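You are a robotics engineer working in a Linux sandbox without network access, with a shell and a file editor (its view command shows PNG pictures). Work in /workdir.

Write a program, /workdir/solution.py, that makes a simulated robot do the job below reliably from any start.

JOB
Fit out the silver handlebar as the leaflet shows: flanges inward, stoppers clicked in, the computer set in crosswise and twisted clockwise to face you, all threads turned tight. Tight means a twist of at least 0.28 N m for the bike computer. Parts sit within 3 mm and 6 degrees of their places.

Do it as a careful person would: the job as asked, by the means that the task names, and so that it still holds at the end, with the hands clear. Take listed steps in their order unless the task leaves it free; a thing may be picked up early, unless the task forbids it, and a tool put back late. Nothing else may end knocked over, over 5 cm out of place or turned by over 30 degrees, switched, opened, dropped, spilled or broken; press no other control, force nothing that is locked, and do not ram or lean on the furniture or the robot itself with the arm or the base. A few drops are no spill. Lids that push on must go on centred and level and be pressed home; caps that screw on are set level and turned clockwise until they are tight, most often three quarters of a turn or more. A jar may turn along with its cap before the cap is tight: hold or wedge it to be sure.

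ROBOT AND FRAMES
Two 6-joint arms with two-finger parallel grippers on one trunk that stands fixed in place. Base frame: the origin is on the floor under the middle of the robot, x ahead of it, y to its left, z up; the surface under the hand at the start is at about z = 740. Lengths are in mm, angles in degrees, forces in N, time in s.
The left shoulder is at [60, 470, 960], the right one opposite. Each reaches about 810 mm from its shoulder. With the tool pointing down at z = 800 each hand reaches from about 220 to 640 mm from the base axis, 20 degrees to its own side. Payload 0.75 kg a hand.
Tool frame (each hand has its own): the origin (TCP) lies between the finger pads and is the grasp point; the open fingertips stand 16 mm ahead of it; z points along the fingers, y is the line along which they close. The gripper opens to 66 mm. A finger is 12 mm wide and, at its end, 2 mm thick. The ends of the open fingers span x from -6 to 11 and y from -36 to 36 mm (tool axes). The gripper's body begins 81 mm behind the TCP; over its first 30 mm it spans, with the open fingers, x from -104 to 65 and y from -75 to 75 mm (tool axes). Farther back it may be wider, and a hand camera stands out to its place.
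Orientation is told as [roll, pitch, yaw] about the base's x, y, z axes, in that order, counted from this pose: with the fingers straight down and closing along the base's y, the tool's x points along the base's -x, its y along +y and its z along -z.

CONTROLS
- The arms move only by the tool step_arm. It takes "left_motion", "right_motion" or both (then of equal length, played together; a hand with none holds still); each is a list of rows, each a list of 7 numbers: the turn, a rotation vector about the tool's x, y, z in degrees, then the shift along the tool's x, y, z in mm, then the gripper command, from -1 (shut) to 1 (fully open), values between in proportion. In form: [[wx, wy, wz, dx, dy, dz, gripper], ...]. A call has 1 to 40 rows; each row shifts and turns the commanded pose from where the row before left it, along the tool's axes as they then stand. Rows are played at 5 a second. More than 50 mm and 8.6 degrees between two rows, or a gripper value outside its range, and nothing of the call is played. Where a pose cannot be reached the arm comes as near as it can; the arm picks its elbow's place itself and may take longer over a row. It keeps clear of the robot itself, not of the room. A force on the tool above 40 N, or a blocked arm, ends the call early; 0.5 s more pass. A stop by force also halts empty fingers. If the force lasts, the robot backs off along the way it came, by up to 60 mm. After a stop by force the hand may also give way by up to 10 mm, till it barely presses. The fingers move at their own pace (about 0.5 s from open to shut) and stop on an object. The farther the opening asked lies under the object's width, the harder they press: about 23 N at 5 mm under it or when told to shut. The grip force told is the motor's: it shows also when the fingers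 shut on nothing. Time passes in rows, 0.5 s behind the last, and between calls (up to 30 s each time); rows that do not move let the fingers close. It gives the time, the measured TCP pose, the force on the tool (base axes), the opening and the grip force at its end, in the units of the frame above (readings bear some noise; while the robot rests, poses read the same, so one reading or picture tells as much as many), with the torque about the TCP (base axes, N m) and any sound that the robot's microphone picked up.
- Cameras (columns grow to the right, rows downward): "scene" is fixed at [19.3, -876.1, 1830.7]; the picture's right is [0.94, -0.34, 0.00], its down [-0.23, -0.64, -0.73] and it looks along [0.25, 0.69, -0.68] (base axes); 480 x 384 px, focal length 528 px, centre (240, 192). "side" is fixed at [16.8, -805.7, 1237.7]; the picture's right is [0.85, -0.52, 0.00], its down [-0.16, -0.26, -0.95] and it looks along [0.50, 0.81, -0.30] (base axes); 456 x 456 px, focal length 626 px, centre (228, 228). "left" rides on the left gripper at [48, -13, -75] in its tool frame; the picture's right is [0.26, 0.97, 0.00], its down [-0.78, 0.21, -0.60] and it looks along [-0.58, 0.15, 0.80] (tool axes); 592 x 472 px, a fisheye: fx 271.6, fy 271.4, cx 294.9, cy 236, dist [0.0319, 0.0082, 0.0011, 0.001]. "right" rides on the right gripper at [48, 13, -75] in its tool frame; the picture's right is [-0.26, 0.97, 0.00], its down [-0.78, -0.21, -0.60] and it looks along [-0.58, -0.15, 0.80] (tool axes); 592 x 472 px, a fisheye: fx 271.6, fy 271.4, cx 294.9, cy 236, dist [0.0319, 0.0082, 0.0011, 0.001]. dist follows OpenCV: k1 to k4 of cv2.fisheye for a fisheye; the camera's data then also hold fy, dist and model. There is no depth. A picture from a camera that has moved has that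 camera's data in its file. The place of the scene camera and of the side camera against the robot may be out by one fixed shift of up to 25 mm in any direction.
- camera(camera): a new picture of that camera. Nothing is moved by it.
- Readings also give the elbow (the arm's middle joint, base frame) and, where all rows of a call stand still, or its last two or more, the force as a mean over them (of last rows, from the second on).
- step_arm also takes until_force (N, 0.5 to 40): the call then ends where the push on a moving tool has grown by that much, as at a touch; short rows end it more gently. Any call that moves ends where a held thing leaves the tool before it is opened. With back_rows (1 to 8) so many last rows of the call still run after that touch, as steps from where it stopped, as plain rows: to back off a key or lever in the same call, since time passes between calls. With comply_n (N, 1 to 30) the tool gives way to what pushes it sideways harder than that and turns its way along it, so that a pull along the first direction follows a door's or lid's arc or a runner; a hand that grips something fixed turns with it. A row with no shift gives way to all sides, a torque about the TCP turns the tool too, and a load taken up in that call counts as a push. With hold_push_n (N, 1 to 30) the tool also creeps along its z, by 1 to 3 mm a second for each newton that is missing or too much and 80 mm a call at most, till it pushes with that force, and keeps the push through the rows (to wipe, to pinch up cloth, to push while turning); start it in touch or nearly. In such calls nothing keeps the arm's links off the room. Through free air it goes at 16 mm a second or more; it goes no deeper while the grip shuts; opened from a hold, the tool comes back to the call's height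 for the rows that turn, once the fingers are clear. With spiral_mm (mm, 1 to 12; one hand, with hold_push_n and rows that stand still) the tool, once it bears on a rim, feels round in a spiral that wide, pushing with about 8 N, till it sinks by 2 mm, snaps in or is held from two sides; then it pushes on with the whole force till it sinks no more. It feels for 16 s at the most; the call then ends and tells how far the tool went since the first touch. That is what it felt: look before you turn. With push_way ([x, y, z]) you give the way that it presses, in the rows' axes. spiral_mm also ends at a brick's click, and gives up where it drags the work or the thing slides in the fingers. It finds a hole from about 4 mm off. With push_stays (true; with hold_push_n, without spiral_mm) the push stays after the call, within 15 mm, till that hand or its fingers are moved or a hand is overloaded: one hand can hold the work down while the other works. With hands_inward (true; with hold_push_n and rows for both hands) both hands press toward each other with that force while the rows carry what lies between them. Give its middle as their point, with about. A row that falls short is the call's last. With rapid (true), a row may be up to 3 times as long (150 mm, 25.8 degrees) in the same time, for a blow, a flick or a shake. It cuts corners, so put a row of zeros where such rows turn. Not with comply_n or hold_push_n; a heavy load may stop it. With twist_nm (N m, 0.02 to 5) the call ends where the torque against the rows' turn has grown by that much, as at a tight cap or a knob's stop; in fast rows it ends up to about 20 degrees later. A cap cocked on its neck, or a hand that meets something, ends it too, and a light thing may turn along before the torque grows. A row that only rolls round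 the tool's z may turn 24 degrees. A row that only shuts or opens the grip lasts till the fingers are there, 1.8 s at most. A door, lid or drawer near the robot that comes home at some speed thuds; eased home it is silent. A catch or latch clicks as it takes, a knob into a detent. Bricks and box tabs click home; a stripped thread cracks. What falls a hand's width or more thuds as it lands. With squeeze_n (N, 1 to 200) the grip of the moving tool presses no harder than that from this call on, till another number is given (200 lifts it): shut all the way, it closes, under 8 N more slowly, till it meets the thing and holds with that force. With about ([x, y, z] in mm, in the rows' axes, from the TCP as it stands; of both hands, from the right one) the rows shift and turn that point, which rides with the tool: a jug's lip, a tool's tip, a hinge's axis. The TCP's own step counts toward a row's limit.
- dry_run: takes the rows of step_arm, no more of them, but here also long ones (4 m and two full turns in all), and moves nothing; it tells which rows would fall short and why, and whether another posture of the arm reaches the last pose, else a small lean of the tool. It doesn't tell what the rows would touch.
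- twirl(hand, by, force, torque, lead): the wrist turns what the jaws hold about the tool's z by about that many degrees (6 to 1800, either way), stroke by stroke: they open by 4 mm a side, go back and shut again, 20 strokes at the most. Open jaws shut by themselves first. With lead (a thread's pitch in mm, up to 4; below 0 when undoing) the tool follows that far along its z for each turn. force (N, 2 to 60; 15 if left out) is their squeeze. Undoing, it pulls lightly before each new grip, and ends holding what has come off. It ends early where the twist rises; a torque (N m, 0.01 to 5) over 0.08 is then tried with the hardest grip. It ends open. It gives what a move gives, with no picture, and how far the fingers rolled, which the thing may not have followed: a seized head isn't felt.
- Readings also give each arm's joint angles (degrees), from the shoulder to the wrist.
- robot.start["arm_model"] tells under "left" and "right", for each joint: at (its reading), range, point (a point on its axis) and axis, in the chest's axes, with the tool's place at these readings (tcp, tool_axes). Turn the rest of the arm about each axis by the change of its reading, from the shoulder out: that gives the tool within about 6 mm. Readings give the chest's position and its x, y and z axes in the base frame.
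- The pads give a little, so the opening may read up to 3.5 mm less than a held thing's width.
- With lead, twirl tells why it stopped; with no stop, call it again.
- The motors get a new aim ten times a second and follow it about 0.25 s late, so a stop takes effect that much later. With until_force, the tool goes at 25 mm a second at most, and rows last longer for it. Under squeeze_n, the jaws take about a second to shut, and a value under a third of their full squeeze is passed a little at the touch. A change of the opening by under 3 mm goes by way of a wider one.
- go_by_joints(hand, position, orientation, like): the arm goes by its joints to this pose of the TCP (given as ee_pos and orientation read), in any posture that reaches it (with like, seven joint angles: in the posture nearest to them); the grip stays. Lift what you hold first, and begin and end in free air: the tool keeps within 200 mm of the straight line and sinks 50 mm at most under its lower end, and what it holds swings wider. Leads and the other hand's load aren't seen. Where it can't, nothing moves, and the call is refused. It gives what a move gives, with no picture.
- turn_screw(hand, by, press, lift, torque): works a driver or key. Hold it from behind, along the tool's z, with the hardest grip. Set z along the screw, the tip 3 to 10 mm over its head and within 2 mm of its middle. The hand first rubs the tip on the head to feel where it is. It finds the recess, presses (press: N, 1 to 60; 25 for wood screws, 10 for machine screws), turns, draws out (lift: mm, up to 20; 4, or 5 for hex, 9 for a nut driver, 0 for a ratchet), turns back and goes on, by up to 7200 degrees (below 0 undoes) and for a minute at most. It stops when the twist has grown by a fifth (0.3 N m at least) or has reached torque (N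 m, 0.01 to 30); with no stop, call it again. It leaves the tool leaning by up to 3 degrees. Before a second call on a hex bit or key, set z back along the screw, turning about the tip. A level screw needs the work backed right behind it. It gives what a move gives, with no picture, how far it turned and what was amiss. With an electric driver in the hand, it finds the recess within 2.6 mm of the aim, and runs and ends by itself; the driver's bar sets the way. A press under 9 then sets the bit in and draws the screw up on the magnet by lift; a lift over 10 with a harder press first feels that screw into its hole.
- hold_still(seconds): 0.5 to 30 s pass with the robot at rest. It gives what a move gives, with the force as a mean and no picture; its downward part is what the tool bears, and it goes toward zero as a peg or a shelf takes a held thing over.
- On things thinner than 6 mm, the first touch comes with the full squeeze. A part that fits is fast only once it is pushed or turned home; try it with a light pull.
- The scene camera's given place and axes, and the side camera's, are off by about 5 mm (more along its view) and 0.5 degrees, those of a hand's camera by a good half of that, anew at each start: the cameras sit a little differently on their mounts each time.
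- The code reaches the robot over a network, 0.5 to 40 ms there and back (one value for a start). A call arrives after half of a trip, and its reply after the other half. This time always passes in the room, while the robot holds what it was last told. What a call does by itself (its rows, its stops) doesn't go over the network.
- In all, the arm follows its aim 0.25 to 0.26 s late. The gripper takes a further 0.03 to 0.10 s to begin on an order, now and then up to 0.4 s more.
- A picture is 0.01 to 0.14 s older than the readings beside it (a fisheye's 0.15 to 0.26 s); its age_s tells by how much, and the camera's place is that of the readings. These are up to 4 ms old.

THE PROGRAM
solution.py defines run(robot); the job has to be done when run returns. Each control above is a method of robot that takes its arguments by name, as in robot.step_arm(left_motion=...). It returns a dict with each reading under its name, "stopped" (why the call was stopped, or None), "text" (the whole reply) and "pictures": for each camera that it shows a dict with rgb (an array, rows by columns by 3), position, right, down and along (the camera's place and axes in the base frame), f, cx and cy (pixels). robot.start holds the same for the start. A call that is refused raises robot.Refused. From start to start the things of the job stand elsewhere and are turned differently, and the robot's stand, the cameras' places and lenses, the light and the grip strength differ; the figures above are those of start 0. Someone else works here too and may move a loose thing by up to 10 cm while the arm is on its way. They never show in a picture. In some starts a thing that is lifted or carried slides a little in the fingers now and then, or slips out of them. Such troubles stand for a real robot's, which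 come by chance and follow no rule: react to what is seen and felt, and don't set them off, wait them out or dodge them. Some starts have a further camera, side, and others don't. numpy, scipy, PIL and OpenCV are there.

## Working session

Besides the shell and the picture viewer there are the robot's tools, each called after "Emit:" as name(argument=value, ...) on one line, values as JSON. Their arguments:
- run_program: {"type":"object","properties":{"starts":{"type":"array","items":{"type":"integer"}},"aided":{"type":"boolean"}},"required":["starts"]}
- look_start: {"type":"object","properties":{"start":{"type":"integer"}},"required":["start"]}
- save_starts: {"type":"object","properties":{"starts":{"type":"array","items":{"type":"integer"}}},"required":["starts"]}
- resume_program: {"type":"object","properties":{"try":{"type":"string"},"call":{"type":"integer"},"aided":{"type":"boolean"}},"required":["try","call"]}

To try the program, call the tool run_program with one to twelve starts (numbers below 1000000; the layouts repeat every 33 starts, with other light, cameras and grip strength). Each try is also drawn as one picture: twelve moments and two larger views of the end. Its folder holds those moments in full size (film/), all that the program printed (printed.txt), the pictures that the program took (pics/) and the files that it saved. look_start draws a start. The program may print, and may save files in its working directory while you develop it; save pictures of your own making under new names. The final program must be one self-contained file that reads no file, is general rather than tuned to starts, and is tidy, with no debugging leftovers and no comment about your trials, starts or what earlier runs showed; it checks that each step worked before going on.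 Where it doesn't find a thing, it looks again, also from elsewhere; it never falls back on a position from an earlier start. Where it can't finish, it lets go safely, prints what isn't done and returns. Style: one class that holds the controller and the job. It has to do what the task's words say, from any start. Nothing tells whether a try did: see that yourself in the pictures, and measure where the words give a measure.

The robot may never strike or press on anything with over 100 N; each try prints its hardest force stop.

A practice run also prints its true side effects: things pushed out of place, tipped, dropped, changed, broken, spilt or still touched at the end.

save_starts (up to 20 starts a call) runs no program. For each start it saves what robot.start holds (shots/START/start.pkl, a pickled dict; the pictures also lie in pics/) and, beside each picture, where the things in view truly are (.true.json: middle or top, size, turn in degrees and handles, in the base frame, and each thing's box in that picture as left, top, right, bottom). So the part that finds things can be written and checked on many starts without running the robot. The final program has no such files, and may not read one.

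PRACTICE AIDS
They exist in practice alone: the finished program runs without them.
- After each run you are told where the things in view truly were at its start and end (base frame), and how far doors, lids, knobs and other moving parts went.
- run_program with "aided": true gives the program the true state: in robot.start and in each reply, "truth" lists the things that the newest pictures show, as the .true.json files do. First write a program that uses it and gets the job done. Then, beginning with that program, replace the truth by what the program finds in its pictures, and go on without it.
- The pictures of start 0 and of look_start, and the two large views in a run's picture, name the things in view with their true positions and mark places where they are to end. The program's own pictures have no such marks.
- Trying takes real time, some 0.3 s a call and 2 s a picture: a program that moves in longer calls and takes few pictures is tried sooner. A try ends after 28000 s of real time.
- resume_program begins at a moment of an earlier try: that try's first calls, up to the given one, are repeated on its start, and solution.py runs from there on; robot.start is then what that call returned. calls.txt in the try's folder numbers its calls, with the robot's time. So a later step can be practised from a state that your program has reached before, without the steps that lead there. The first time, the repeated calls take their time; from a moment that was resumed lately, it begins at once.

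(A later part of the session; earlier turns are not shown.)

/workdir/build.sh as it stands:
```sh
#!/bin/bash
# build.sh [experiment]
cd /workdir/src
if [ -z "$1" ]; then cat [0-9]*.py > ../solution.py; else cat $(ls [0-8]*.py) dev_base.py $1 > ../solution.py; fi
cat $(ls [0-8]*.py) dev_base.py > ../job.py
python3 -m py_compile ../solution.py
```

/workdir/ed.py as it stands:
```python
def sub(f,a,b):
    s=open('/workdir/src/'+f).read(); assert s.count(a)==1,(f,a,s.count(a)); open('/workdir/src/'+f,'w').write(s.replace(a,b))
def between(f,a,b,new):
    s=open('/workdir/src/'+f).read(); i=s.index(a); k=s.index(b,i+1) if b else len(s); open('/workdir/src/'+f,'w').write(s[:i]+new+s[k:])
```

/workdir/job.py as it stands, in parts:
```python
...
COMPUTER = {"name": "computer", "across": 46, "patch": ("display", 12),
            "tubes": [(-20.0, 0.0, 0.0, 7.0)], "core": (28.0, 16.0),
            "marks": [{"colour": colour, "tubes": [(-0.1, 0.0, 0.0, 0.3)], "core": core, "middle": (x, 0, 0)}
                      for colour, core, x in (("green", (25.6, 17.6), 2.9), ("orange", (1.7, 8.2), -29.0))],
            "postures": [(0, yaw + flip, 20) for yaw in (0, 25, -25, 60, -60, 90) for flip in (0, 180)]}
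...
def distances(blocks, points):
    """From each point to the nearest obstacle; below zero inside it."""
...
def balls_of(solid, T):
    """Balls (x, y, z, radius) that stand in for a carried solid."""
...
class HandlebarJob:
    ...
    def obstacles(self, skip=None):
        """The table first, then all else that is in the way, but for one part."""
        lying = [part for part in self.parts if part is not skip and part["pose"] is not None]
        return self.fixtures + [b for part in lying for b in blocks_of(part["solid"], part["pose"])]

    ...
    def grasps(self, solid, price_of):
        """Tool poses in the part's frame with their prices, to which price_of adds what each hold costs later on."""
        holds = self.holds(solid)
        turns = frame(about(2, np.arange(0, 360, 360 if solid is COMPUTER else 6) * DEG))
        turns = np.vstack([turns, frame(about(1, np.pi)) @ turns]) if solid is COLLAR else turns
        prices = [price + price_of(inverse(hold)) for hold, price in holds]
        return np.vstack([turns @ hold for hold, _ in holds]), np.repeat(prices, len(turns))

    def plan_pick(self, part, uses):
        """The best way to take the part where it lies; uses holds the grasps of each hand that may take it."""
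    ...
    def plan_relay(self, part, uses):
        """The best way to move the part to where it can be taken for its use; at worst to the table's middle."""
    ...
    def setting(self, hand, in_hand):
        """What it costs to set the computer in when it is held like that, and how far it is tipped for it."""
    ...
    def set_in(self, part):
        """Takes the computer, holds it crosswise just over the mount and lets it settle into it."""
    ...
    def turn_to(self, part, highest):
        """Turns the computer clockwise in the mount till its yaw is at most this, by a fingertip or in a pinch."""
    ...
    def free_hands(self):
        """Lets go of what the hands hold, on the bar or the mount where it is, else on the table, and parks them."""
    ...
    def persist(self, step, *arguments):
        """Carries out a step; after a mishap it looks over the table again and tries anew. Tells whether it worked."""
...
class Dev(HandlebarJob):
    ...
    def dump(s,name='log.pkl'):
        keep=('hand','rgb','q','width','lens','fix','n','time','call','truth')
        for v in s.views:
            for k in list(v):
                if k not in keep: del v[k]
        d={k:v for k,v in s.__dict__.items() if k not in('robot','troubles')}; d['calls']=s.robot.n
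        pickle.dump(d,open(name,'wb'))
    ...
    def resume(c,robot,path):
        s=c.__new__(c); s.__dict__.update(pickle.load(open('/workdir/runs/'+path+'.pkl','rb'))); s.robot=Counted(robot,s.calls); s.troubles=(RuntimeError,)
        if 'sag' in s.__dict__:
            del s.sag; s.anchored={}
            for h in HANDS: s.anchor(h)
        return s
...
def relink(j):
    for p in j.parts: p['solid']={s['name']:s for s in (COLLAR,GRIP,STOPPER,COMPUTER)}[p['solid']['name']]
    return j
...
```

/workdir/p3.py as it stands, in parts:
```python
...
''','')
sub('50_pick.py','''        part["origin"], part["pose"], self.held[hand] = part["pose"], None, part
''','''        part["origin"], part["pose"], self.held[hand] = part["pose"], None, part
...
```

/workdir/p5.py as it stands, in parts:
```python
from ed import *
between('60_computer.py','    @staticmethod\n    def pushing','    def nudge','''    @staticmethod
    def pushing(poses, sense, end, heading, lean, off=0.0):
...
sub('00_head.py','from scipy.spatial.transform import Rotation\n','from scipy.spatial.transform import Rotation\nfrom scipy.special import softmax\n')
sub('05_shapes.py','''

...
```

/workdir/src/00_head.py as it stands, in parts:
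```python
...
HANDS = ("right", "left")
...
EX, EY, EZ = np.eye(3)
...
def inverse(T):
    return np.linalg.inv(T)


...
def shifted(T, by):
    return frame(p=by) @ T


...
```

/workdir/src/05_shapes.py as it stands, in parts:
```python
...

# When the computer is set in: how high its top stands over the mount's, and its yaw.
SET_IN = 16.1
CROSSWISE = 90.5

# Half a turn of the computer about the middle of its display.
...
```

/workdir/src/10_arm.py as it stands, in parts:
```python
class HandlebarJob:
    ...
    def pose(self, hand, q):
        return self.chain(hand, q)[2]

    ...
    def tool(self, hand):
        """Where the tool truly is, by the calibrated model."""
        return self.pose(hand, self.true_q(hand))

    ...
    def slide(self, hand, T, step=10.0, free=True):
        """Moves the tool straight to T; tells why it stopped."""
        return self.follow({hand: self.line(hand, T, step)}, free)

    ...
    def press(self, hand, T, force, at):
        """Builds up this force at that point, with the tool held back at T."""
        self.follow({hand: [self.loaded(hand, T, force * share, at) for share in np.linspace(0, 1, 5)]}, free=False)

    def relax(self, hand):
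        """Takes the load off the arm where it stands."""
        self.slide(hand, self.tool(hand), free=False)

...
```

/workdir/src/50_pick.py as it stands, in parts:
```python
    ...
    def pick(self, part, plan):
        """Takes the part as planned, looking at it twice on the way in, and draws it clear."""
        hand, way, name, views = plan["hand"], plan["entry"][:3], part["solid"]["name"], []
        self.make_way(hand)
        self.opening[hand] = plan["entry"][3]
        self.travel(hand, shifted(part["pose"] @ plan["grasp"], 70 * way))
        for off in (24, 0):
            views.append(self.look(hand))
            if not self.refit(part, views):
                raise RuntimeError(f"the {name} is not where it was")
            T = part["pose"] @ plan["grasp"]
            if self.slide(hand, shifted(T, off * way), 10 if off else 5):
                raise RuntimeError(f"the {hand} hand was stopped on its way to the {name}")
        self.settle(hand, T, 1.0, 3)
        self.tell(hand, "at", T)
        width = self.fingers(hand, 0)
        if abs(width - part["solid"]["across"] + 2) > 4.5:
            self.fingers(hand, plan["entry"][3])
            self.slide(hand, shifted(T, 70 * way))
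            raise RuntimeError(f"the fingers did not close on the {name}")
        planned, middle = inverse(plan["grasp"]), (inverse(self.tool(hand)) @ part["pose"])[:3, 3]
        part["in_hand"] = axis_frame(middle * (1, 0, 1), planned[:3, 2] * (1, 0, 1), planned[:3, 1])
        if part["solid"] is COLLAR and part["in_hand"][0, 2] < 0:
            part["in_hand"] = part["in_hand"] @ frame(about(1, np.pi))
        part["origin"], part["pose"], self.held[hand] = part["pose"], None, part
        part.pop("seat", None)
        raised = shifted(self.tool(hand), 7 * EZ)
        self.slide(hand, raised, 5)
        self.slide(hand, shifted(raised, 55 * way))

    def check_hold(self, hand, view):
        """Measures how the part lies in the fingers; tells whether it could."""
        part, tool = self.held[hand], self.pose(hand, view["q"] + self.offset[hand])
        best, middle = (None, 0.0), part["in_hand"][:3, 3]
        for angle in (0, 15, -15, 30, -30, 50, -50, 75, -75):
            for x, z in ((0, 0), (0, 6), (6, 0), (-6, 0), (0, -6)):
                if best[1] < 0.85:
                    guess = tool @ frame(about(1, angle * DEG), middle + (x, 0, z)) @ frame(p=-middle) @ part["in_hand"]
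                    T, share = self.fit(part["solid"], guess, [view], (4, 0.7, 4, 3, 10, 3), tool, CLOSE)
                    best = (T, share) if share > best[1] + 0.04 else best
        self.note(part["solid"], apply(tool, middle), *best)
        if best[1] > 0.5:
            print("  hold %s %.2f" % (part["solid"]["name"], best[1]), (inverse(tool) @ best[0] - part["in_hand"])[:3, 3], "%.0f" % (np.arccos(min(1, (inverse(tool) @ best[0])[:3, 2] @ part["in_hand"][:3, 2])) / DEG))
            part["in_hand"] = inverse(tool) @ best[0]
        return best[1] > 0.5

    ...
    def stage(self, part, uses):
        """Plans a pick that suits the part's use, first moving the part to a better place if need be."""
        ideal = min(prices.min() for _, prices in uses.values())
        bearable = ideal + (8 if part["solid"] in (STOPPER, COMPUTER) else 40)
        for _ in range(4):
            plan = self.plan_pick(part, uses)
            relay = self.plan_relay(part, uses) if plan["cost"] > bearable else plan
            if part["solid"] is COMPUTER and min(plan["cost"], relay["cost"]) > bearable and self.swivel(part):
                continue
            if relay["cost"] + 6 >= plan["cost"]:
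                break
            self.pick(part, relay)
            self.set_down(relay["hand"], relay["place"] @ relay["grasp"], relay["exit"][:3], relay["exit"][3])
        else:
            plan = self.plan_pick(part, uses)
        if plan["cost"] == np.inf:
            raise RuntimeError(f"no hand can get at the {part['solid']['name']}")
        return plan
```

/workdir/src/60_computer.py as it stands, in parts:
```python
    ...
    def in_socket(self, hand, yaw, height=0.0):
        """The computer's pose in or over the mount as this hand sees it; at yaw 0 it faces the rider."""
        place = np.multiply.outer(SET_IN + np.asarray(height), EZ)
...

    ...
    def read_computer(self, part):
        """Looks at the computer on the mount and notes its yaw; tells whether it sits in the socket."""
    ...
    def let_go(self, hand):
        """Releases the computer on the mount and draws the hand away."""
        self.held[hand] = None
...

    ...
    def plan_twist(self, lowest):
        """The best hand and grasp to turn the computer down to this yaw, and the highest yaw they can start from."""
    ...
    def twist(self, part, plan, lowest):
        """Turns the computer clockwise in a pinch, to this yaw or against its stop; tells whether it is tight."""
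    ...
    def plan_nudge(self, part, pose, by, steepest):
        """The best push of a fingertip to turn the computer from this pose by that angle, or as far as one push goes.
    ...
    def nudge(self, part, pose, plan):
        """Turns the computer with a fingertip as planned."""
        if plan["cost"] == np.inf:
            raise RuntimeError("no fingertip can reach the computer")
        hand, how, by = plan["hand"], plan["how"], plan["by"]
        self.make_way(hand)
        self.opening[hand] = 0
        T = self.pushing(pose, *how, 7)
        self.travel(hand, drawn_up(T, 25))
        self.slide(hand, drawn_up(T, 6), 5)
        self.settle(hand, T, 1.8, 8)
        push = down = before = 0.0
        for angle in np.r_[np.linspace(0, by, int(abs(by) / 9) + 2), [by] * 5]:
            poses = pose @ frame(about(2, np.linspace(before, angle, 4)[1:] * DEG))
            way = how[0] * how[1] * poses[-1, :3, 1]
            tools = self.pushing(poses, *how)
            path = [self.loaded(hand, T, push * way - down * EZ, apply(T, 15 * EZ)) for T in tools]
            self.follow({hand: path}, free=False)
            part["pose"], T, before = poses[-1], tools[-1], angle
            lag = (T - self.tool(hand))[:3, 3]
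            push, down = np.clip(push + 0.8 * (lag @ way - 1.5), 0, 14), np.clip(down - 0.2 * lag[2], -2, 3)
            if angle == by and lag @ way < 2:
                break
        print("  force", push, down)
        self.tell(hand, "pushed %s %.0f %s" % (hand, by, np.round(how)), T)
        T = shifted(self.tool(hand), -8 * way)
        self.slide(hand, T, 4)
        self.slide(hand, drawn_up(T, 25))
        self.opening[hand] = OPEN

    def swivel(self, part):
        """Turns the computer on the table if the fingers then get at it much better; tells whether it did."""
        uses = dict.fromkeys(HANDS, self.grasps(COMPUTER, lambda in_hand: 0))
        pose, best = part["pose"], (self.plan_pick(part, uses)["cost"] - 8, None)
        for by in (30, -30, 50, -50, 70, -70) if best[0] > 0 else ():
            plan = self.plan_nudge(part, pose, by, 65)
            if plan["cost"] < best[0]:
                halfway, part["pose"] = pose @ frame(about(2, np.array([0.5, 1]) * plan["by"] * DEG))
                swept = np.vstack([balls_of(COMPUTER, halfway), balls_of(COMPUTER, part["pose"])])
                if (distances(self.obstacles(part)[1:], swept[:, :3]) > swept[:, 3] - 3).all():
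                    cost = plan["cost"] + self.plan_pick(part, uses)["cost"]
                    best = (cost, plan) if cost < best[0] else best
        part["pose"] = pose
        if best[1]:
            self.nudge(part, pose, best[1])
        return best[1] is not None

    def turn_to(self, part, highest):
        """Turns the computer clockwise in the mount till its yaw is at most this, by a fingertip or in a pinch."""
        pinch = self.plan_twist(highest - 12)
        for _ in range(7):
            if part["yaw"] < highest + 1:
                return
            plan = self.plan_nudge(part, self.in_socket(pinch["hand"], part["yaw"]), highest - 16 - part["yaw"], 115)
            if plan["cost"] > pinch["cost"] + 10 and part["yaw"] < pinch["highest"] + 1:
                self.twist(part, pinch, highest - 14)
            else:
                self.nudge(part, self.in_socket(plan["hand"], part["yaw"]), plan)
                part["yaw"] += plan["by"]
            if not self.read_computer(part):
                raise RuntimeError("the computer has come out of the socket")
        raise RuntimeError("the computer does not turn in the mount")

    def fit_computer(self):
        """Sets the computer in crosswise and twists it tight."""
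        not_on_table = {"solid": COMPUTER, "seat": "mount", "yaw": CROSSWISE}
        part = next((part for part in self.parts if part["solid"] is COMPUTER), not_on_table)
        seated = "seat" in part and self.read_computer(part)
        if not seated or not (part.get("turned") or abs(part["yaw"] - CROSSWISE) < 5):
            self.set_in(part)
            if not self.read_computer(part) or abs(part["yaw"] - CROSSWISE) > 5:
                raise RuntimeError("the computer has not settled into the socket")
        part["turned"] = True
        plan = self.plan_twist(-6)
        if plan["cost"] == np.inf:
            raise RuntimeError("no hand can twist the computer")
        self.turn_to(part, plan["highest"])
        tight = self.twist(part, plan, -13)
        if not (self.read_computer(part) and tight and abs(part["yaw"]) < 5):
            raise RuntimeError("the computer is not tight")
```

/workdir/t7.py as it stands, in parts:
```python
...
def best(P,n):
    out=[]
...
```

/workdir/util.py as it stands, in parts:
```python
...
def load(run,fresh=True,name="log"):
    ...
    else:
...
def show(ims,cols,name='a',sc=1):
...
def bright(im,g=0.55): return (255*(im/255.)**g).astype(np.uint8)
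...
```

```bash
cd /workdir && cat > /tmp/e.py <<'E'
from ed import *
between('60_computer.py','        pinch = self.plan_twist(highest - 12)','        raise RuntimeError("the computer does not turn','''        pinch, stalled = self.plan_twist(highest - 12), False
        for _ in range(7):
            yaw = part["yaw"]
            if yaw < highest + 1:
                return
            plan = self.plan_nudge(part, self.in_socket(pinch["hand"], yaw), highest - 16 - yaw, 115)
            if yaw < pinch["highest"] + 1 and pinch["cost"] < (np.inf if stalled else plan["cost"] - 10):
                self.twist(part, pinch, highest - 14)
            else:
                self.nudge(part, self.in_socket(plan["hand"], yaw), plan)
                part["yaw"] += plan["by"]
            if not self.read_computer(part):
                raise RuntimeError("the computer has come out of the socket")
            stalled = yaw - part["yaw"] < 4
''')
sub('60_computer.py','[by] * 5]','[by] * 8]')
sub('60_computer.py','- 1.5), 0, 14)','- 1.5), 0, 18)')
sub('60_computer.py','''(part.get("turned") or abs(part["yaw"] - CROSSWISE) < 5)''','''(part.get("turned") or abs(part["yaw"] - 90) < SQUARE)''')
sub('60_computer.py','''abs(part["yaw"] - CROSSWISE) > 5:''','''abs(part["yaw"] - 90) > SQUARE:''')
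sub('60_computer.py','''abs(part["yaw"]) < 5):''','''abs(part["yaw"]) < SQUARE + 1.2):''')
sub('05_shapes.py','''# When the computer is set in: how high its top stands over the mount's, and its yaw.
SET_IN = 16.1
CROSSWISE = 90.5
''','''# When the computer is set in: how high its top stands over the mount's, the yaw it is held at, and how far from
# square it may come to lie, since its stop is a quarter turn on from there.
SET_IN = 16.1
CROSSWISE = 90.5
SQUARE = 4.5
''')
E
PYTHONPATH=.:$PYTHONPATH python3 /tmp/e.py; cat src/full.py; grep "MARK step8" runs/052_start1023/dbg.txt runs/053_start2562/dbg.txt runs/051_start122/dbg.txt runs/053_start2553/dbg.txt; cat src/e13.py
```

```text
import builtins, traceback, sys
def print(*a,**k):
    with open('dbg.txt','a') as f:
        builtins.print(*a,file=f,**k)
        if sys.exc_info()[0] not in (None,RuntimeError): traceback.print_exc(file=f)
    if a and str(a[0]).startswith(('Trouble','Giving','Not done','!')): builtins.print(*a)
def run(robot):
    j=Dev(robot)
    try: j.run()
    except Exception as e: print('! CRASH',repr(e)[:150],traceback.extract_tb(e.__traceback__)[-1].name)
    finally: j.dump()
runs/052_start1023/dbg.txt:MARK step8 call 373 t 474.5
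runs/053_start2562/dbg.txt:MARK step8 call 361 t 506.4
runs/051_start122/dbg.txt:MARK step8 call 375 t 513.8
runs/053_start2553/dbg.txt:MARK step8 call 452 t 595.3
def run(robot):
    j=Dev(robot); out=[]
    P=[((330,350,1000),0,0),((300,250,830),0,0),((280,430,840),60,20),((420,400,960),0,20),((480,300,1010),0,40),((560,160,1020),30,50),((600,120,1030),35,58),((520,420,1100),0,70),((420,250,1020),-40,20)]
    for p,yaw,lean in P:
        G={h:j.joints(h,downward(np.multiply(p,(1,SIDE[h],1))+(0,0,40 if p[2]<900 else 0),-SIDE[h]*yaw,lean)) for h in HANDS}
        j.follow({h:j.spaced(h,[j.true_q(h),G[h]],30,7) for h in HANDS},free=False)
        for d in (-2,2,-2,0):
            A={h:G[h]+j.sag(h,G[h])+d*DEG*np.array([1,.8,-1,1.5,1.5,1.5]) for h in HANDS}
            j.play({h:list(np.linspace(j.aim[h],A[h],7)[1:]) for h in HANDS})
            out.append({h:(j.q[h].copy(),j.aim[h].copy(),j.sag(h,j.q[h]),j.reply[h+'_force'],j.reply[h+'_wrist_torque']) for h in HANDS})
    pickle.dump(out,open('fr.pkl','wb'))
```

```bash
cd /workdir && cat > src/e17.py <<'E'
import builtins, traceback, sys
def print(*a,**k):
    with open('dbg.txt','a') as f: builtins.print(*a,file=f,**k)
    if a and str(a[0]).startswith(('Trouble','Giving','Not done','!','  read','  force')): builtins.print(*a[:3])
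def run(robot):
    t=robot.start['time_s']
    name=min((('052_start1023',474.5),('053_start2562',506.4),('051_start122',513.8),('053_start2553',595.3)),key=lambda e:abs(e[1]-t))[0]
    j=relink(Dev.resume(robot,name+'/step8')); j.hist=[]
    try:
        if name in('053_start2562','053_start2553'):
            part=next(p for p in j.parts if p['solid'] is COMPUTER)
            j.set_in(part); j.read_computer(part); j.free_hands(); print('! again'); j.set_in(part)
        print('! done',j.persist(j.fit_computer)); j.free_hands()
    except Exception as e: print('! CRASH',repr(e)[:150],traceback.extract_tb(e.__traceback__)[-1].name)
    finally: j.dump()
E
./build.sh e17.py
```

```text
(no output)
```

Emit:
resume_program(try="052_start1023", call=373)

```text
start 1023: the program ran to its end; ended at 628 s after 117 calls; force stops 0; side effects: none; picture: runs/054_start1023/film.png
truly, at the start (base frame, mm): lock collar middle [373.0, 439.0, 772.0], turned -162.0 degrees; lock collar middle [435.0, 262.0, 772.0], turned 19.0 degrees; flanged grip middle [404.0, 350.0, 772.0], turned 15.0 degrees; lock collar middle [510.0, -16.0, 772.0], turned 171.0 degrees; lock collar middle [484.0, -202.0, 772.0], turned -8.0 degrees; flanged grip middle [497.0, -110.0, 772.0], turned -12.0 degrees; bar end stopper middle [419.0, 508.0, 753.0], turned -96.0 degrees; bar end stopper middle [383.0, -91.0, 753.0], turned -2.0 degrees; bike computer middle [405.0, 74.0, 750.0], turned -35.0 degrees; left grip rest middle [417.0, 315.0, 756.0], turned -71.0 degrees; right grip rest middle [492.0, -146.0, 756.0], turned -98.0 degrees
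truly, at the end (base frame, mm): lock collar middle [577.0, 316.0, 865.0], turned 6.0 degrees; lock collar middle [564.0, 438.0, 865.0], turned -174.0 degrees; flanged grip middle [571.0, 377.0, 865.0], turned 6.0 degrees; lock collar middle [577.0, -146.0, 865.0], turned 174.0 degrees; lock collar middle [564.0, -268.0, 865.0], turned 174.0 degrees; flanged grip middle [571.0, -207.0, 865.0], turned -6.0 degrees; bar end stopper middle [564.0, 439.0, 865.0], turned -174.0 degrees; bar end stopper middle [564.0, -269.0, 865.0], turned 174.0 degrees; bike computer middle [668.0, 85.0, 887.0], turned -90.0 degrees; finned pad middle [500.0, -513.0, 771.0], turned -90.0 degrees; finned pad middle [500.0, -461.0, 771.0], turned -90.0 degrees; pad board middle [500.0, -485.0, 752.0], turned -90.0 degrees; left grip rest middle [417.0, 315.0, 756.0], turned -71.0 degrees; cassette lockring middle [398.0, 772.0, 765.0], turned -90.0 degrees; pin board middle [500.0, -755.0, 754.0], turned -90.0 degrees
  read 90.3 [ 0.15  0.33 -0.03] [-0.05 -0.21]
  force 18.0 3.0
  read 12.6 [-0.6   0.21 -0.37] [ 0.16 -0.3 ]
  force 18.0 2.1999633164880152
  read 11.0 [-0.75  0.22 -0.23] [ 0.26 -0.24]
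  read 0.3 [-0.43  0.46 -0.45] [ 0.22 -0.27]
  read 0.4 [-0.77  0.35 -0.43] [ 0.19 -0.21]
! done True
```

Emit:
resume_program(try="053_start2562", call=361)

```text
start 2562: the program ran to its end; ended at 631 s after 83 calls; force stops 1, the hardest at 40 N; side effects: none; picture: runs/055_start2562/film.png
truly, at the start (base frame, mm): lock collar middle [478.0, 369.0, 772.0], turned -180.0 degrees; lock collar middle [483.0, 181.0, 772.0], turned 1.0 degrees; flanged grip middle [481.0, 275.0, 772.0], turned -3.0 degrees; lock collar middle [376.0, -130.0, 772.0], turned 170.0 degrees; lock collar middle [363.0, -318.0, 772.0], turned -4.0 degrees; flanged grip middle [370.0, -224.0, 772.0], turned -7.0 degrees; bar end stopper middle [478.0, -98.0, 753.0], turned 95.0 degrees; bar end stopper middle [329.0, -418.0, 753.0], turned -8.0 degrees; bike computer middle [399.0, 279.0, 750.0], turned 13.0 degrees; right grip rest middle [367.0, -261.0, 756.0], turned -94.0 degrees; left grip rest middle [482.0, 238.0, 756.0], turned -89.0 degrees; handlebar leaflet middle [671.0, -73.0, 873.0], turned -98.0 degrees
truly, at the end (base frame, mm): lock collar middle [527.0, 216.0, 865.0], turned 6.0 degrees; lock collar middle [515.0, 338.0, 865.0], turned 6.0 degrees; flanged grip middle [521.0, 277.0, 865.0], turned 6.0 degrees; lock collar middle [527.0, -246.0, 865.0], turned -6.0 degrees; lock collar middle [514.0, -368.0, 865.0], turned -5.0 degrees; flanged grip middle [521.0, -307.0, 865.0], turned 174.0 degrees; bar end stopper middle [514.0, 339.0, 865.0], turned -174.0 degrees; bar end stopper middle [514.0, -369.0, 865.0], turned 174.0 degrees; bike computer middle [618.0, -15.0, 888.0], turned 14.0 degrees; handlebar leaflet middle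 [671.0, -73.0, 873.0], turned -98.0 degrees; cassette lockring middle [348.0, 672.0, 765.0], turned -90.0 degrees; left grip rest middle [482.0, 238.0, 756.0], turned -88.0 degrees; right grip rest middle [368.0, -261.0, 756.0], turned -94.0 degrees; eleven tooth sprocket middle [348.0, 757.0, 766.0], turned -90.0 degrees; spacer board middle [420.0, 800.0, 754.0], turned -90.0 degrees
  read 90.0 [ 0.17 -0.15  0.18] [-0.1 -0.2]
! again
  force 0.0 -0.17277799662854254
! CRASH RuntimeError('the computer slipped out of the right hand') check_loads
```

```bash
cd /workdir && sed -n '/again/,$p' runs/055_start2562/dbg.txt | cut -c1-200; cat > /tmp/s.py <<'E'
from util import *
j=load('055_start2562',fresh=False)
for r,a,q in j.hist[-7:]:
    T=j.pose('right',q['right']+j.offset['right']); print(r['time_s'],T[:3,3],T[:3,2],r['right_force'],r['right_width'],r['stopped'],[l for l in r['text'].splitlines() if 'heard' in l])
show([bright(v['rgb'],.8) for v in j.views[-3:]],3,sc=.7)
E
PYTHONPATH=.:$PYTHONPATH python3 /tmp/s.py
```

```text
! again
  force 0.0 -0.17277799662854254
  pushed left -30 [ -1.   1. -31.  43.] #410 [-1.76 -0.8  -2.16  0.05  0.42 -0.04] F [-8.0, 6.6, 0.5] w 0.0
  refit computer 1.00 1.00
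  refit computer 1.00 1.00
  at #423 [-0.75  0.42  1.04 -0.01  0.12  0.09] F [7.0, 5.2, 0.0] w 61.6
  STOPPED 426 stopped in row 3 (right hand): the force on the tool passed its limit at 40 N (the readings are from after the stop); the commanded pose is now the me
  socket right [618.8  -11.7  882.24] 0.0
  over 20 #436 [ 1.03  0.9   4.03  0.59 -0.39 -0.3 ] F [1.2, 0.4, -1.8] w 46.3
  STOPPED 443 stopped in row 1 (right hand): the held thing left the tool; the commanded pose is now the measured one
! CRASH RuntimeError('the computer slipped out of the right hand') check_loads
624.3 [613.13 -25.11 916.51] [ 0.25  0.69 -0.68] [-0.9, -0.1, -3.1] 46.3 None []
627.0 [613.65 -27.64 904.66] [ 0.24  0.69 -0.69] [-5.9, -5.1, 2.3] 45.7 None []
627.7 [613.53 -27.71 904.55] [ 0.24  0.68 -0.69] [4.9, 2.5, -2.3] 45.7 None []
628.4 [613.41 -27.59 904.73] [ 0.25  0.68 -0.69] [4.1, 1.8, -2.7] 45.8 None []
629.1 [612.99 -27.28 906.55] [ 0.24  0.68 -0.69] [-13.1, -10.3, 2.6] 44.8 None []
629.9 [611.68 -23.01 921.95] [ 0.25  0.7  -0.67] [-1.3, -1.1, 4.5] 17.5 stopped in row 1 (right hand): the held thing left the tool; the commanded pose is now the measured one []
631.2 [610.36 -24.48 915.1 ] [ 0.24  0.69 -0.68] [0.7, -0.3, 0.4] 59.7 None []
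```

View /workdir/view/a.png

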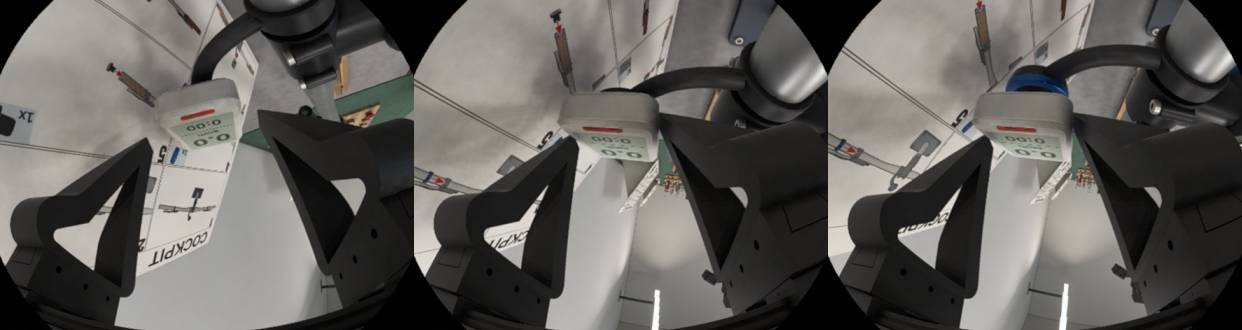

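```bash
cd /workdir && cat > /tmp/s.py <<'E'
from util import *
seen=set()
for f in sorted(glob.glob('runs/05[0-3]*/step8.pkl')):
    run=f.split('/')[1]; j=relink(load(run,fresh=False,name='log')); key=tuple(np.round((j.stand[:2,3]-(20,35))/50))
    if key in seen: continue
    seen.add(key); part=[p for p in j.parts if p['solid'] is COMPUTER][0]
    uses = {hand: j.grasps(COMPUTER, lambda in_hand: j.setting(hand, in_hand)[0]) for hand in HANDS}
    out=[]
    for yaw in (85,95):
        part['pose']=j.in_socket('right',yaw); p=j.plan_pick(part,uses); r=j.plan_relay(part,uses); out.append('%.0f/%.0f'%(p['cost'],r['cost']))
    print(run[4:],j.stand[:2,3].round(),'ideal %.0f'%min(p.min() for _,p in uses.values()),out)
E
PYTHONPATH=.:$PYTHONPATH python3 /tmp/s.py; grep -h "^  read" runs/04[3-6]*/dbg.txt runs/05[0-3]*/dbg.txt | awk '$2>75{printf "%s ",$2}'
```

```text
start106 [610.  37.] ideal 3 ['inf/inf', '6/9']
start107 [625. -64.] ideal 3 ['8/11', 'inf/inf']
start109 [565. -17.] ideal 1 ['2/3', '4/6']
start112 [ 567. -116.] ideal 0 ['0/0', '0/0']
start119 [618. -19.] ideal 5 ['11/19', 'inf/inf']
start167 [ 625. -113.] ideal 4 ['inf/inf', 'inf/inf']
start201 [615.  97.] ideal 2 ['15/17', '8/10']
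start1023 [662.  85.] ideal 6 ['inf/inf', 'inf/inf']
start1034 [ 673. -112.] ideal 7 ['inf/inf', 'inf/inf']
start2553 [672. -63.] ideal 13 ['inf/inf', 'inf/inf']
89.7 89.8 89.8 89.8 91.4 91.5 90.2 91.0 90.9 90.9 89.8 90.6 90.9 90.7 89.4 89.3 92.7 92.7 90.5 90.4 92.0 89.1 90.7 90.7 90.1 89.7 90.1 90.6 90.5 89.4 90.4 89.6 90.8 90.4 90.7 90.3 90.3 89.8 90.6 90.5 90.0 90.0 90.4 91.0 90.7 89.9 90.3 90.6 89.0 90.4 93.7 90.5 90.1 92.4 
```

```bash
cd /workdir && cat > /tmp/e.py <<'E'
from ed import *
sub('05_shapes.py','''# When the computer is set in: how high its top stands over the mount's, the yaw it is held at, and how far from
# square it may come to lie, since its stop is a quarter turn on from there.
SET_IN = 16.1
CROSSWISE = 90.5
SQUARE = 4.5
''','''# When the computer is set in: how high its top stands over the mount's, its yaw, and how far from that yaw it may
# come to lie, since its stop is a quarter turn on from there.
SET_IN = 16.1
CROSSWISE = 90.0
ASKEW = 5.0
''')
sub('60_computer.py','abs(part["yaw"] - 90) < SQUARE','abs(part["yaw"] - CROSSWISE) < ASKEW')
sub('60_computer.py','abs(part["yaw"] - 90) > SQUARE','abs(part["yaw"] - CROSSWISE) > ASKEW')
sub('60_computer.py','abs(part["yaw"]) < SQUARE + 1.2','abs(part["yaw"]) < ASKEW + 1')
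sub('60_computer.py','''        """Turns the computer on the table if the fingers then get at it much better; tells whether it did."""
''','''        """Turns the computer where it lies if the fingers then get at it much better; tells whether it did.

        On the mount it is only turned counterclockwise, since the other way would lock it.
        """
''')
sub('60_computer.py','''        for by in (30, -30, 50, -50, 70, -70) if best[0] > 0 else ():
''','''        angles = (30, 50, 70) if "seat" in part else (30, -30, 50, -50, 70, -70)
        for by in angles if best[0] > 0 else ():
''')
sub('50_pick.py','''        part["origin"], part["pose"], self.held[hand] = part["pose"], None, part
        part.pop("seat", None)
        raised = shifted(self.tool(hand), 7 * EZ)
        self.slide(hand, raised, 5)
        self.slide(hand, shifted(raised, 55 * way))
''','''        raised = shifted(self.tool(hand), 7 * EZ)
        if "seat" in part and not self.comes_free(hand):
            part["turned"] = True
            self.let_go(hand)
            raise RuntimeError(f"the {name} is locked in its seat")
        part["origin"], part["pose"], self.held[hand] = part["pose"], None, part
        part.pop("seat", None)
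        if self.slide(hand, raised, 5) or self.slide(hand, shifted(raised, 55 * way)):
            raise RuntimeError(f"the {hand} hand was stopped while lifting the {name}")

    def comes_free(self, hand):
        """Pulls lightly upward on what the fingers hold; tells whether it came."""
        T = self.tool(hand)
        self.press(hand, T, 6 * EZ, T[:3, 3])
        risen = self.tool(hand)[2, 3] - T[2, 3]
        print("  risen", risen)
        self.relax(hand)
        return risen > 4
''')
E
PYTHONPATH=.:$PYTHONPATH python3 /tmp/e.py; sed -i "s/'  read','  force'/'  read','  force','  risen','  pushed'/; s/print('! again'); j.set_in(part)/print('! again'); part['yaw']=97; rc=j.read_computer; j.read_computer=lambda p:(rc(p),p.update(yaw=97),j.__dict__.pop('read_computer'))[0]/" src/e17.py; ./build.sh e17.py
```

```text
(no output)
```

Emit:
resume_program(try="053_start2562", call=361)

```text
start 2562: the program ran to its end; ended at 701 s after 137 calls; force stops 0; side effects: none; picture: runs/056_start2562/film.png
truly, at the start (base frame, mm): lock collar middle [478.0, 369.0, 772.0], turned -180.0 degrees; lock collar middle [483.0, 181.0, 772.0], turned 1.0 degrees; flanged grip middle [481.0, 275.0, 772.0], turned -3.0 degrees; lock collar middle [376.0, -130.0, 772.0], turned 170.0 degrees; lock collar middle [363.0, -318.0, 772.0], turned -4.0 degrees; flanged grip middle [370.0, -224.0, 772.0], turned -7.0 degrees; bar end stopper middle [478.0, -98.0, 753.0], turned 95.0 degrees; bar end stopper middle [329.0, -418.0, 753.0], turned -8.0 degrees; bike computer middle [399.0, 279.0, 750.0], turned 13.0 degrees; right grip rest middle [367.0, -261.0, 756.0], turned -94.0 degrees; left grip rest middle [482.0, 238.0, 756.0], turned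 -89.0 degrees; handlebar leaflet middle [671.0, -73.0, 873.0], turned -98.0 degrees
truly, at the end (base frame, mm): lock collar middle [527.0, 216.0, 865.0], turned 6.0 degrees; lock collar middle [515.0, 338.0, 865.0], turned 6.0 degrees; flanged grip middle [521.0, 277.0, 865.0], turned 6.0 degrees; lock collar middle [514.0, -368.0, 865.0], turned -5.0 degrees; flanged grip middle [521.0, -307.0, 865.0], turned 174.0 degrees; bar end stopper middle [514.0, 339.0, 865.0], turned -174.0 degrees; bar end stopper middle [514.0, -369.0, 865.0], turned 174.0 degrees; bike computer middle [618.0, -15.0, 887.0], turned -90.0 degrees; finned pad middle [450.0, -561.0, 771.0], turned -90.0 degrees; finned pad middle [450.0, -613.0, 771.0], turned -90.0 degrees; cassette lockring middle [348.0, 672.0, 765.0], turned -90.0 degrees; pad board middle [450.0, -585.0, 752.0], turned -90.0 degrees; right grip rest middle [368.0, -261.0, 756.0], turned -94.0 degrees; eleven tooth sprocket middle [348.0, 757.0, 766.0], turned -90.0 degrees; left grip rest middle [482.0, 238.0, 756.0], turned -88.0 degrees; spacer board middle [420.0, 800.0, 754.0], turned -90.0 degrees
  read 90.2 [0.24 0.26 0.18] [-0.17 -0.23]
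! again
  read 90.2 [0.02 0.09 0.17] [-0.21 -0.11]
Trouble: no hand can get at the computer.
  read 90.2 [ 0.1  -0.04  0.26] [-0.18 -0.21]
  force 0.11018373706475022 -0.10157482933329892
  read 36.1 [-0.48 -0.22  0.18] [ 0.23 -0.07]
  read 0.0 [-1.11 -0.56 -0.34] [0.22 0.34]
! done True
```

```bash
cd /workdir && cat > /tmp/s.py <<'E'
from util import *
seen=set()
for f in sorted(glob.glob('runs/05[0-3]*/step8.pkl')):
    run=f.split('/')[1]; j=relink(load(run,fresh=False,name='log')); key=tuple(np.round((j.stand[:2,3]-(20,35))/50))
    if key in seen or key[0]==11: continue
    seen.add(key); part=[p for p in j.parts if p['solid'] is COMPUTER][0]
    uses = dict.fromkeys(HANDS, j.grasps(COMPUTER, lambda in_hand: 0))
    out=[]
    for by in (30,50,70):
        pose=j.in_socket('right',95); n=[j.plan_nudge(part,pose,by,s) for s in (65,115)]
        part['pose']=j.in_socket('right',95+by); p=j.plan_pick(part,uses)
        sw=balls_of(COMPUTER,part['pose'])
        out.append('%d: n %.0f(%.0f) %.0f(%.0f) p %.0f g %.0f'%(by,n[0]['cost'],n[0].get('by',0),n[1]['cost'],n[1].get('by',0),p['cost'],(distances(j.obstacles(part)[1:],sw[:,:3])-sw[:,3]).min()))
    print(j.stand[:2,3].round(),out)
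E
PYTHONPATH=.:$PYTHONPATH python3 /tmp/s.py
```

```text
[610.  37.] ['30: n 2(30) 2(30) p 1 g -4', '50: n 2(50) 2(50) p 1 g -4', '70: n 4(70) 4(70) p 1 g -4']
[625. -64.] ['30: n 0(30) 0(30) p inf g -3', '50: n 0(50) 0(50) p inf g -3', '70: n 1(70) 1(70) p 8 g -4']
[618. -19.] ['30: n 1(30) 1(30) p 5 g -4', '50: n 1(50) 1(50) p 4 g -4', '70: n 2(70) 2(70) p 6 g -4']
[ 625. -113.] ['30: n 0(30) 0(30) p inf g -13', '50: n 0(50) 0(50) p 15 g -14', '70: n 0(70) 0(70) p 1 g -13']
[615.  97.] ['30: n 1(30) 1(30) p 0 g -4', '50: n 3(50) 2(50) p 0 g -4', '70: n 10(52) 7(70) p 0 g -4']
[662.  85.] ['30: n 6(27) 6(30) p 2 g -4', '50: n 12(35) 10(41) p 1 g -4', '70: n 18(35) 17(41) p 2 g -4']
[ 673. -112.] ['30: n 0(30) 0(30) p inf g -3', '50: n 1(50) 1(50) p inf g -3', '70: n 1(70) 1(70) p 8 g -3']
[672. -63.] ['30: n 1(30) 1(30) p inf g -8', '50: n 2(50) 2(50) p inf g -10', '70: n 4(70) 4(70) p inf g -10']
```

```bash
cd /workdir && cat > /tmp/e.py <<'E'
from ed import *
sub('60_computer.py','''                if (distances(self.obstacles(part)[1:], swept[:, :3]) > swept[:, 3] - 3).all():''','''                if "seat" in part or (distances(self.obstacles(part)[1:], swept[:, :3]) > swept[:, 3] - 3).all():''')
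E
PYTHONPATH=.:$PYTHONPATH python3 /tmp/e.py; ./build.sh e17.py
```

```text
(no output)
```

Emit:
resume_program(try="053_start2562", call=361)

```text
start 2562: the program ran to its end; ended at 732 s after 164 calls; force stops 0; side effects: none; picture: runs/057_start2562/film.png
truly, at the start (base frame, mm): lock collar middle [478.0, 369.0, 772.0], turned -180.0 degrees; lock collar middle [483.0, 181.0, 772.0], turned 1.0 degrees; flanged grip middle [481.0, 275.0, 772.0], turned -3.0 degrees; lock collar middle [376.0, -130.0, 772.0], turned 170.0 degrees; lock collar middle [363.0, -318.0, 772.0], turned -4.0 degrees; flanged grip middle [370.0, -224.0, 772.0], turned -7.0 degrees; bar end stopper middle [478.0, -98.0, 753.0], turned 95.0 degrees; bar end stopper middle [329.0, -418.0, 753.0], turned -8.0 degrees; bike computer middle [399.0, 279.0, 750.0], turned 13.0 degrees; right grip rest middle [367.0, -261.0, 756.0], turned -94.0 degrees; left grip rest middle [482.0, 238.0, 756.0], turned -89.0 degrees; handlebar leaflet middle [671.0, -73.0, 873.0], turned -98.0 degrees
truly, at the end (base frame, mm): lock collar middle [527.0, 216.0, 865.0], turned 6.0 degrees; lock collar middle [515.0, 338.0, 865.0], turned 6.0 degrees; flanged grip middle [521.0, 277.0, 865.0], turned 6.0 degrees; lock collar middle [514.0, -368.0, 865.0], turned -5.0 degrees; flanged grip middle [521.0, -307.0, 865.0], turned 174.0 degrees; bar end stopper middle [514.0, 339.0, 865.0], turned -174.0 degrees; bar end stopper middle [514.0, -369.0, 865.0], turned 174.0 degrees; bike computer middle [618.0, -15.0, 887.0], turned -93.0 degrees; finned pad middle [450.0, -561.0, 771.0], turned -90.0 degrees; finned pad middle [450.0, -613.0, 771.0], turned -90.0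 degrees; cassette lockring middle [348.0, 672.0, 765.0], turned -90.0 degrees; pad board middle [450.0, -585.0, 752.0], turned -90.0 degrees; right grip rest middle [368.0, -261.0, 756.0], turned -94.0 degrees; eleven tooth sprocket middle [348.0, 757.0, 766.0], turned -90.0 degrees; left grip rest middle [482.0, 238.0, 756.0], turned -88.0 degrees; spacer board middle [420.0, 800.0, 754.0], turned -90.0 degrees
  read 87.4 [0.44 0.03 0.15] [-0.07 -0.19]
! again
  read 87.5 [ 0.34 -0.14  0.2 ] [-0.17 -0.15]
  force 0.12149956756008251 -0.12334021649908217
Trouble: the computer is not where it was.
  read 90.4 [ 0.4  -0.09  0.18] [-0.22 -0.08]
  force 0.0 -0.1004273271565807
  read 40.0 [-0.31  0.16  0.14] [ 0.24 -0.06]
  read -2.8 [-0.68 -0.35 -0.3 ] [0.19 0.28]
! done True
```

```bash
cd /workdir && cat > /tmp/s.py <<'E'
from util import *
rows=[]
for f in sorted(glob.glob('runs/04[3-6]*/dbg.txt')+glob.glob('runs/05[0-7]*/dbg.txt')):
    L=open(f).read().splitlines(); run=f.split('/')[1]
    k=[i for i,l in enumerate(L) if re.search('^  read',l)]
    if not k: continue
    ov=[l for l in L[:k[0]] if l.startswith('  over')]
    if not ov: continue
    try: j=relink(load(run,fresh=False))
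    except Exception: continue
    part=[p for p in j.parts if p['solid'] is COMPUTER]
    hand=[l.split()[1] for l in L[:k[0]] if l.startswith('  socket')][-1]
    n=int(re.search(r'#(\d+)',ov[-1]).group(1)); tilt=int(ov[-1].split()[1]); yaw=float(L[k[0]].split()[1])
    v=min([v for v in j.views if v['hand']==hand],key=lambda v:abs(v['call']-n-2)); T=j.pose(hand,v['q']+j.offset[hand]); loc=inverse(j.stand)@T
    miss=np.array(re.search(r'\[(.*?)\]',ov[-1]).group(1).split(),float)
    rows.append((tilt,'%s %s %s y%.1f tcp%s z%s miss%s'%(run[:3]+run[9:],hand[0],tilt,yaw,loc[:3,3].round(),loc[:3,2].round(1),miss[:3].round(1))))
for t,r in sorted(rows):
    if t>=22: print(r)
print([r.split()[3] for t,r in sorted(rows) if t<22])
E
PYTHONPATH=.:$PYTHONPATH python3 /tmp/s.py;  sed -n '/again/,$p' runs/057_start2562/dbg.txt | cut -c1-150 | head -6
```

```text
! again
  read 87.5 [ 0.34 -0.14  0.2 ] [-0.17 -0.15] 1.0 None
  force 0.12149956756008251 -0.12334021649908217
  pushed right 50 [ 1. -1. 29. 43.] #436 [-25.49  30.3   -2.63   0.59   0.67   3.04] F [-16.2, -7.7, 0.2] w 0.0
  refit computer 0.18 0.00
Trouble: the computer is not where it was.Traceback (most recent call last):
  File "/tmp/s.py", line 12, in <module>
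    hand=[l.split()[1] for l in L[:k[0]] if l.startswith('  socket')][-1]
         ~~~~~~~~~~~~~~~~~~~~~~~~~~~~~~~~~~~~~~~~~~~~~~~~~~~~~~~~~~~~^^^^
IndexError: list index out of range
```

```bash
cd /workdir && cat > /tmp/e.py <<'E'
from ed import *
sub('60_computer.py','''if "seat" in part or (distances(self.obst''','''if (distances(self.obst''')
sub('60_computer.py','''        """Turns the computer where it lies if the fingers then get at it much better; tells whether it did.

        On the mount it is only turned counterclockwise, since the other way would lock it.
        """
''','''        """Turns the computer on the table if the fingers then get at it much better; tells whether it did."""
''')
sub('60_computer.py','''        angles = (30, 50, 70) if "seat" in part else (30, -30, 50, -50, 70, -70)
        for by in angles if best[0] > 0 else ():
''','''        for by in (30, -30, 50, -50, 70, -70) if best[0] > 0 else ():
''')
sub('50_pick.py','''            if part["solid"] is COMPUTER and min(plan["cost"], relay["cost"]) > bearable and self.swivel(part):
''','''            awkward = min(plan["cost"], relay["cost"]) > bearable
            if awkward and part["solid"] is COMPUTER and "seat" not in part and self.swivel(part):
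''')
sub('05_shapes.py','ASKEW = 5.0','ASKEW = 5.5')
sub('60_computer.py','ASKEW + 1)','ASKEW + 0.5)')
E
PYTHONPATH=.:$PYTHONPATH python3 /tmp/e.py; ./build.sh e17.py; sed -i "s/    hand=\[l.split()\[1\] for l in L\[:k\[0\]\] if l.startswith('  socket')\]\[-1\]/    hand=([l.split()[1] for l in L[:k[0]] if l.startswith('  socket')] or [0])[-1]\n    if hand not in HANDS: continue/" /tmp/s.py; PYTHONPATH=.:$PYTHONPATH python3 /tmp/s.py
```

```text
04670 l 22 y90.1 tcp[-6. 17. 21.] z[ 0.3 -0.5 -0.8] miss[-0.2 -0.3  0.1]
051127 r 22 y90.6 tcp[ -8. -10.  25.] z[ 0.3  0.3 -0.9] miss[-0.2 -1.2  0.8]
0521027 l 22 y91.0 tcp[-7. 17. 23.] z[ 0.3 -0.5 -0.8] miss[-0.8 -1.   0.7]
050107 r 24 y89.6 tcp[ -7. -15.  22.] z[ 0.4  0.4 -0.8] miss[-0.   0.5 -0.1]
050119 r 24 y90.3 tcp[-7.  1. 23.] z[ 0.3  0.6 -0.7] miss[ 1.3 -0.1 -1.3]
0532562 l 24 y93.7 tcp[-7. 30. 21.] z[ 0.3 -0.6 -0.7] miss[-0.4  0.   0.2]
0532573 l 24 y92.4 tcp[-8. 23. 21.] z[ 0.3 -0.7 -0.7] miss[-0.6  0.4 -1.7]
0552562 l 24 y90.0 tcp[-6. 32. 21.] z[ 0.3 -0.6 -0.7] miss[ 0.3  0.1 -0.2]
04688 r 26 y89.4 tcp[-13. -18.  25.] z[ 0.5  0.5 -0.7] miss[-0.6  0.6 -0.8]
0532556 l 26 y90.4 tcp[-13.  28.  25.] z[ 0.5 -0.3 -0.8] miss[-0.4  0.2 -0. ]
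0562562 l 26 y90.2 tcp[-7. 31. 20.] z[ 0.3 -0.6 -0.7] miss[-0.5  0.6 -1.7]
0572562 l 26 y87.4 tcp[-8. 32. 23.] z[ 0.3 -0.6 -0.7] miss[-0.3  0.1  0.3]
0521023 l 28 y90.4 tcp[-14.  13.  24.] z[ 0.5 -0.5 -0.7] miss[-1.3  0.2 -2. ]
0521028 r 28 y90.7 tcp[ -7. -16.  22.] z[ 0.4  0.5 -0.8] miss[0.5 0.2 1.6]
0521034 r 28 y90.6 tcp[-11. -17.  24.] z[ 0.4  0.3 -0.8] miss[-0.1 -0.1 -0.2]
0532553 r 28 y89.0 tcp[-10. -19.  23.] z[ 0.3  0.7 -0.6] miss[-0.   0.4  1.8]
0541023 l 28 y90.3 tcp[-13.  13.  26.] z[ 0.5 -0.5 -0.7] miss[-0.   0.3 -0.2]
04684 r 30 y90.5 tcp[-10. -20.  21.] z[ 0.4  0.6 -0.7] miss[ 0.3 -1.1 -1.5]
['y90.4', 'y89.1', 'y89.9', 'y90.1', 'y-86.0', 'y90.1', 'y90.7', 'y90.3', 'y90.3', 'y90.4', 'y92.0', 'y90.7', 'y89.7', 'y90.6', 'y90.4', 'y90.8', 'y90.7', 'y89.8', 'y90.0', 'y90.5', 'y90.0', 'y90.5']
```

```bash
cd /workdir && grep "MARK step8" runs/050_start112/dbg.txt; cat > src/e17.py <<'E'
import builtins, traceback, sys
def print(*a,**k):
    with open('dbg.txt','a') as f: builtins.print(*a,file=f,**k)
    if a and str(a[0]).startswith(('Trouble','Giving','Not done','!','  read','  force','  risen')): builtins.print(*a[:3])
def run(robot):
    j=relink(Dev.resume(robot,'050_start112/step8')); j.hist=[]
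    try:
        part=next(p for p in j.parts if p['solid'] is COMPUTER)
        j.set_in(part); j.read_computer(part); j.free_hands(); print('! again'); j.set_in(part); j.read_computer(part)
        j.turn_to(part,72); print('! turned')
        print('! done',j.persist(j.fit_computer)); j.free_hands()
    except Exception as e: print('! CRASH',repr(e)[:150],traceback.extract_tb(e.__traceback__)[-1].name)
    finally: j.dump()
E
./build.sh e17.py
```

```text
MARK step8 call 341 t 493.5
```

```bash
cd /workdir && python3 - <<'E'
s=open('src/e17.py').read().replace("print('! turned')\n","print('! turned')\n        try: j.set_in(part)\n        except RuntimeError as e: print('!',e); j.free_hands()\n"); open('src/e17.py','w').write(s)
E
./build.sh e17.py
```

```text
(no output)
```

Emit:
resume_program(try="050_start112", call=341)

```text
start 112: the program ran to its end; ended at 728 s after 142 calls; force stops 0; side effects: none; picture: runs/058_start112/film.png
truly, at the start (base frame, mm): lock collar middle [271.0, 202.0, 772.0], turned -174.0 degrees; lock collar middle [295.0, 15.0, 772.0], turned 7.0 degrees; flanged grip middle [283.0, 108.0, 772.0], turned 3.0 degrees; lock collar middle [345.0, -232.0, 772.0], turned 175.0 degrees; lock collar middle [334.0, -419.0, 772.0], turned -4.0 degrees; flanged grip middle [340.0, -326.0, 772.0], turned -8.0 degrees; bar end stopper middle [428.0, 297.0, 753.0], turned 151.0 degrees; bar end stopper middle [275.0, -159.0, 753.0], turned -27.0 degrees; bike computer middle [446.0, -284.0, 750.0], turned 22.0 degrees; left grip rest middle [288.0, 71.0, 756.0], turned -83.0 degrees; right grip rest middle [337.0, -363.0, 756.0], turned -94.0 degrees; handlebar leaflet middle [667.0, -101.0, 873.0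], turned -93.0 degrees
truly, at the end (base frame, mm): lock collar middle [477.0, 116.0, 865.0], turned 6.0 degrees; lock collar middle [464.0, 238.0, 865.0], turned 6.0 degrees; flanged grip middle [471.0, 177.0, 865.0], turned 6.0 degrees; lock collar middle [477.0, -346.0, 865.0], turned -6.0 degrees; lock collar middle [464.0, -468.0, 865.0], turned -6.0 degrees; flanged grip middle [471.0, -407.0, 865.0], turned -5.0 degrees; bar end stopper middle [464.0, 239.0, 865.0], turned -174.0 degrees; bar end stopper middle [464.0, -469.0, 865.0], turned 174.0 degrees; bike computer middle [568.0, -115.0, 887.0], turned -89.0 degrees; cassette lockring middle [298.0, 572.0, 765.0], turned -90.0 degrees; eleven tooth sprocket middle [298.0, 657.0, 766.0], turned -90.0 degrees; right grip rest middle [336.0, -363.0, 756.0], turned -94.0 degrees; finned pad middle [400.0, -661.0, 771.0], turned -90.0 degrees; finned pad middle [400.0, -713.0, 771.0], turned -90.0 degrees; spacer board middle [370.0, 700.0, 754.0], turned -90.0 degrees; pad board middle [400.0, -685.0, 752.0], turned -90.0 degrees
  force 0.0 -0.14038182949627753
  read 89.9 [ 0.19 -0.68 -0.05] [ 0.06 -0.66]
! again
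  risen 18.81927542013011
  read 90.2 [ 0.15 -0.61 -0.05] [-0.   -0.68]
  force 1.4120501700273003 -0.33752482424922625
  read 60.5 [ 0.3 -0.4 -0.2] [ 0.44 -0.57]
! turned
  risen 0.20246601609164827
! the computer is locked in its seat
  read 60.1 [ 0.18 -0.37 -0.16] [ 0.42 -0.68]
  read 0.9 [ 0.28 -0.36 -0.66] [0.84 0.24]
! done True
```

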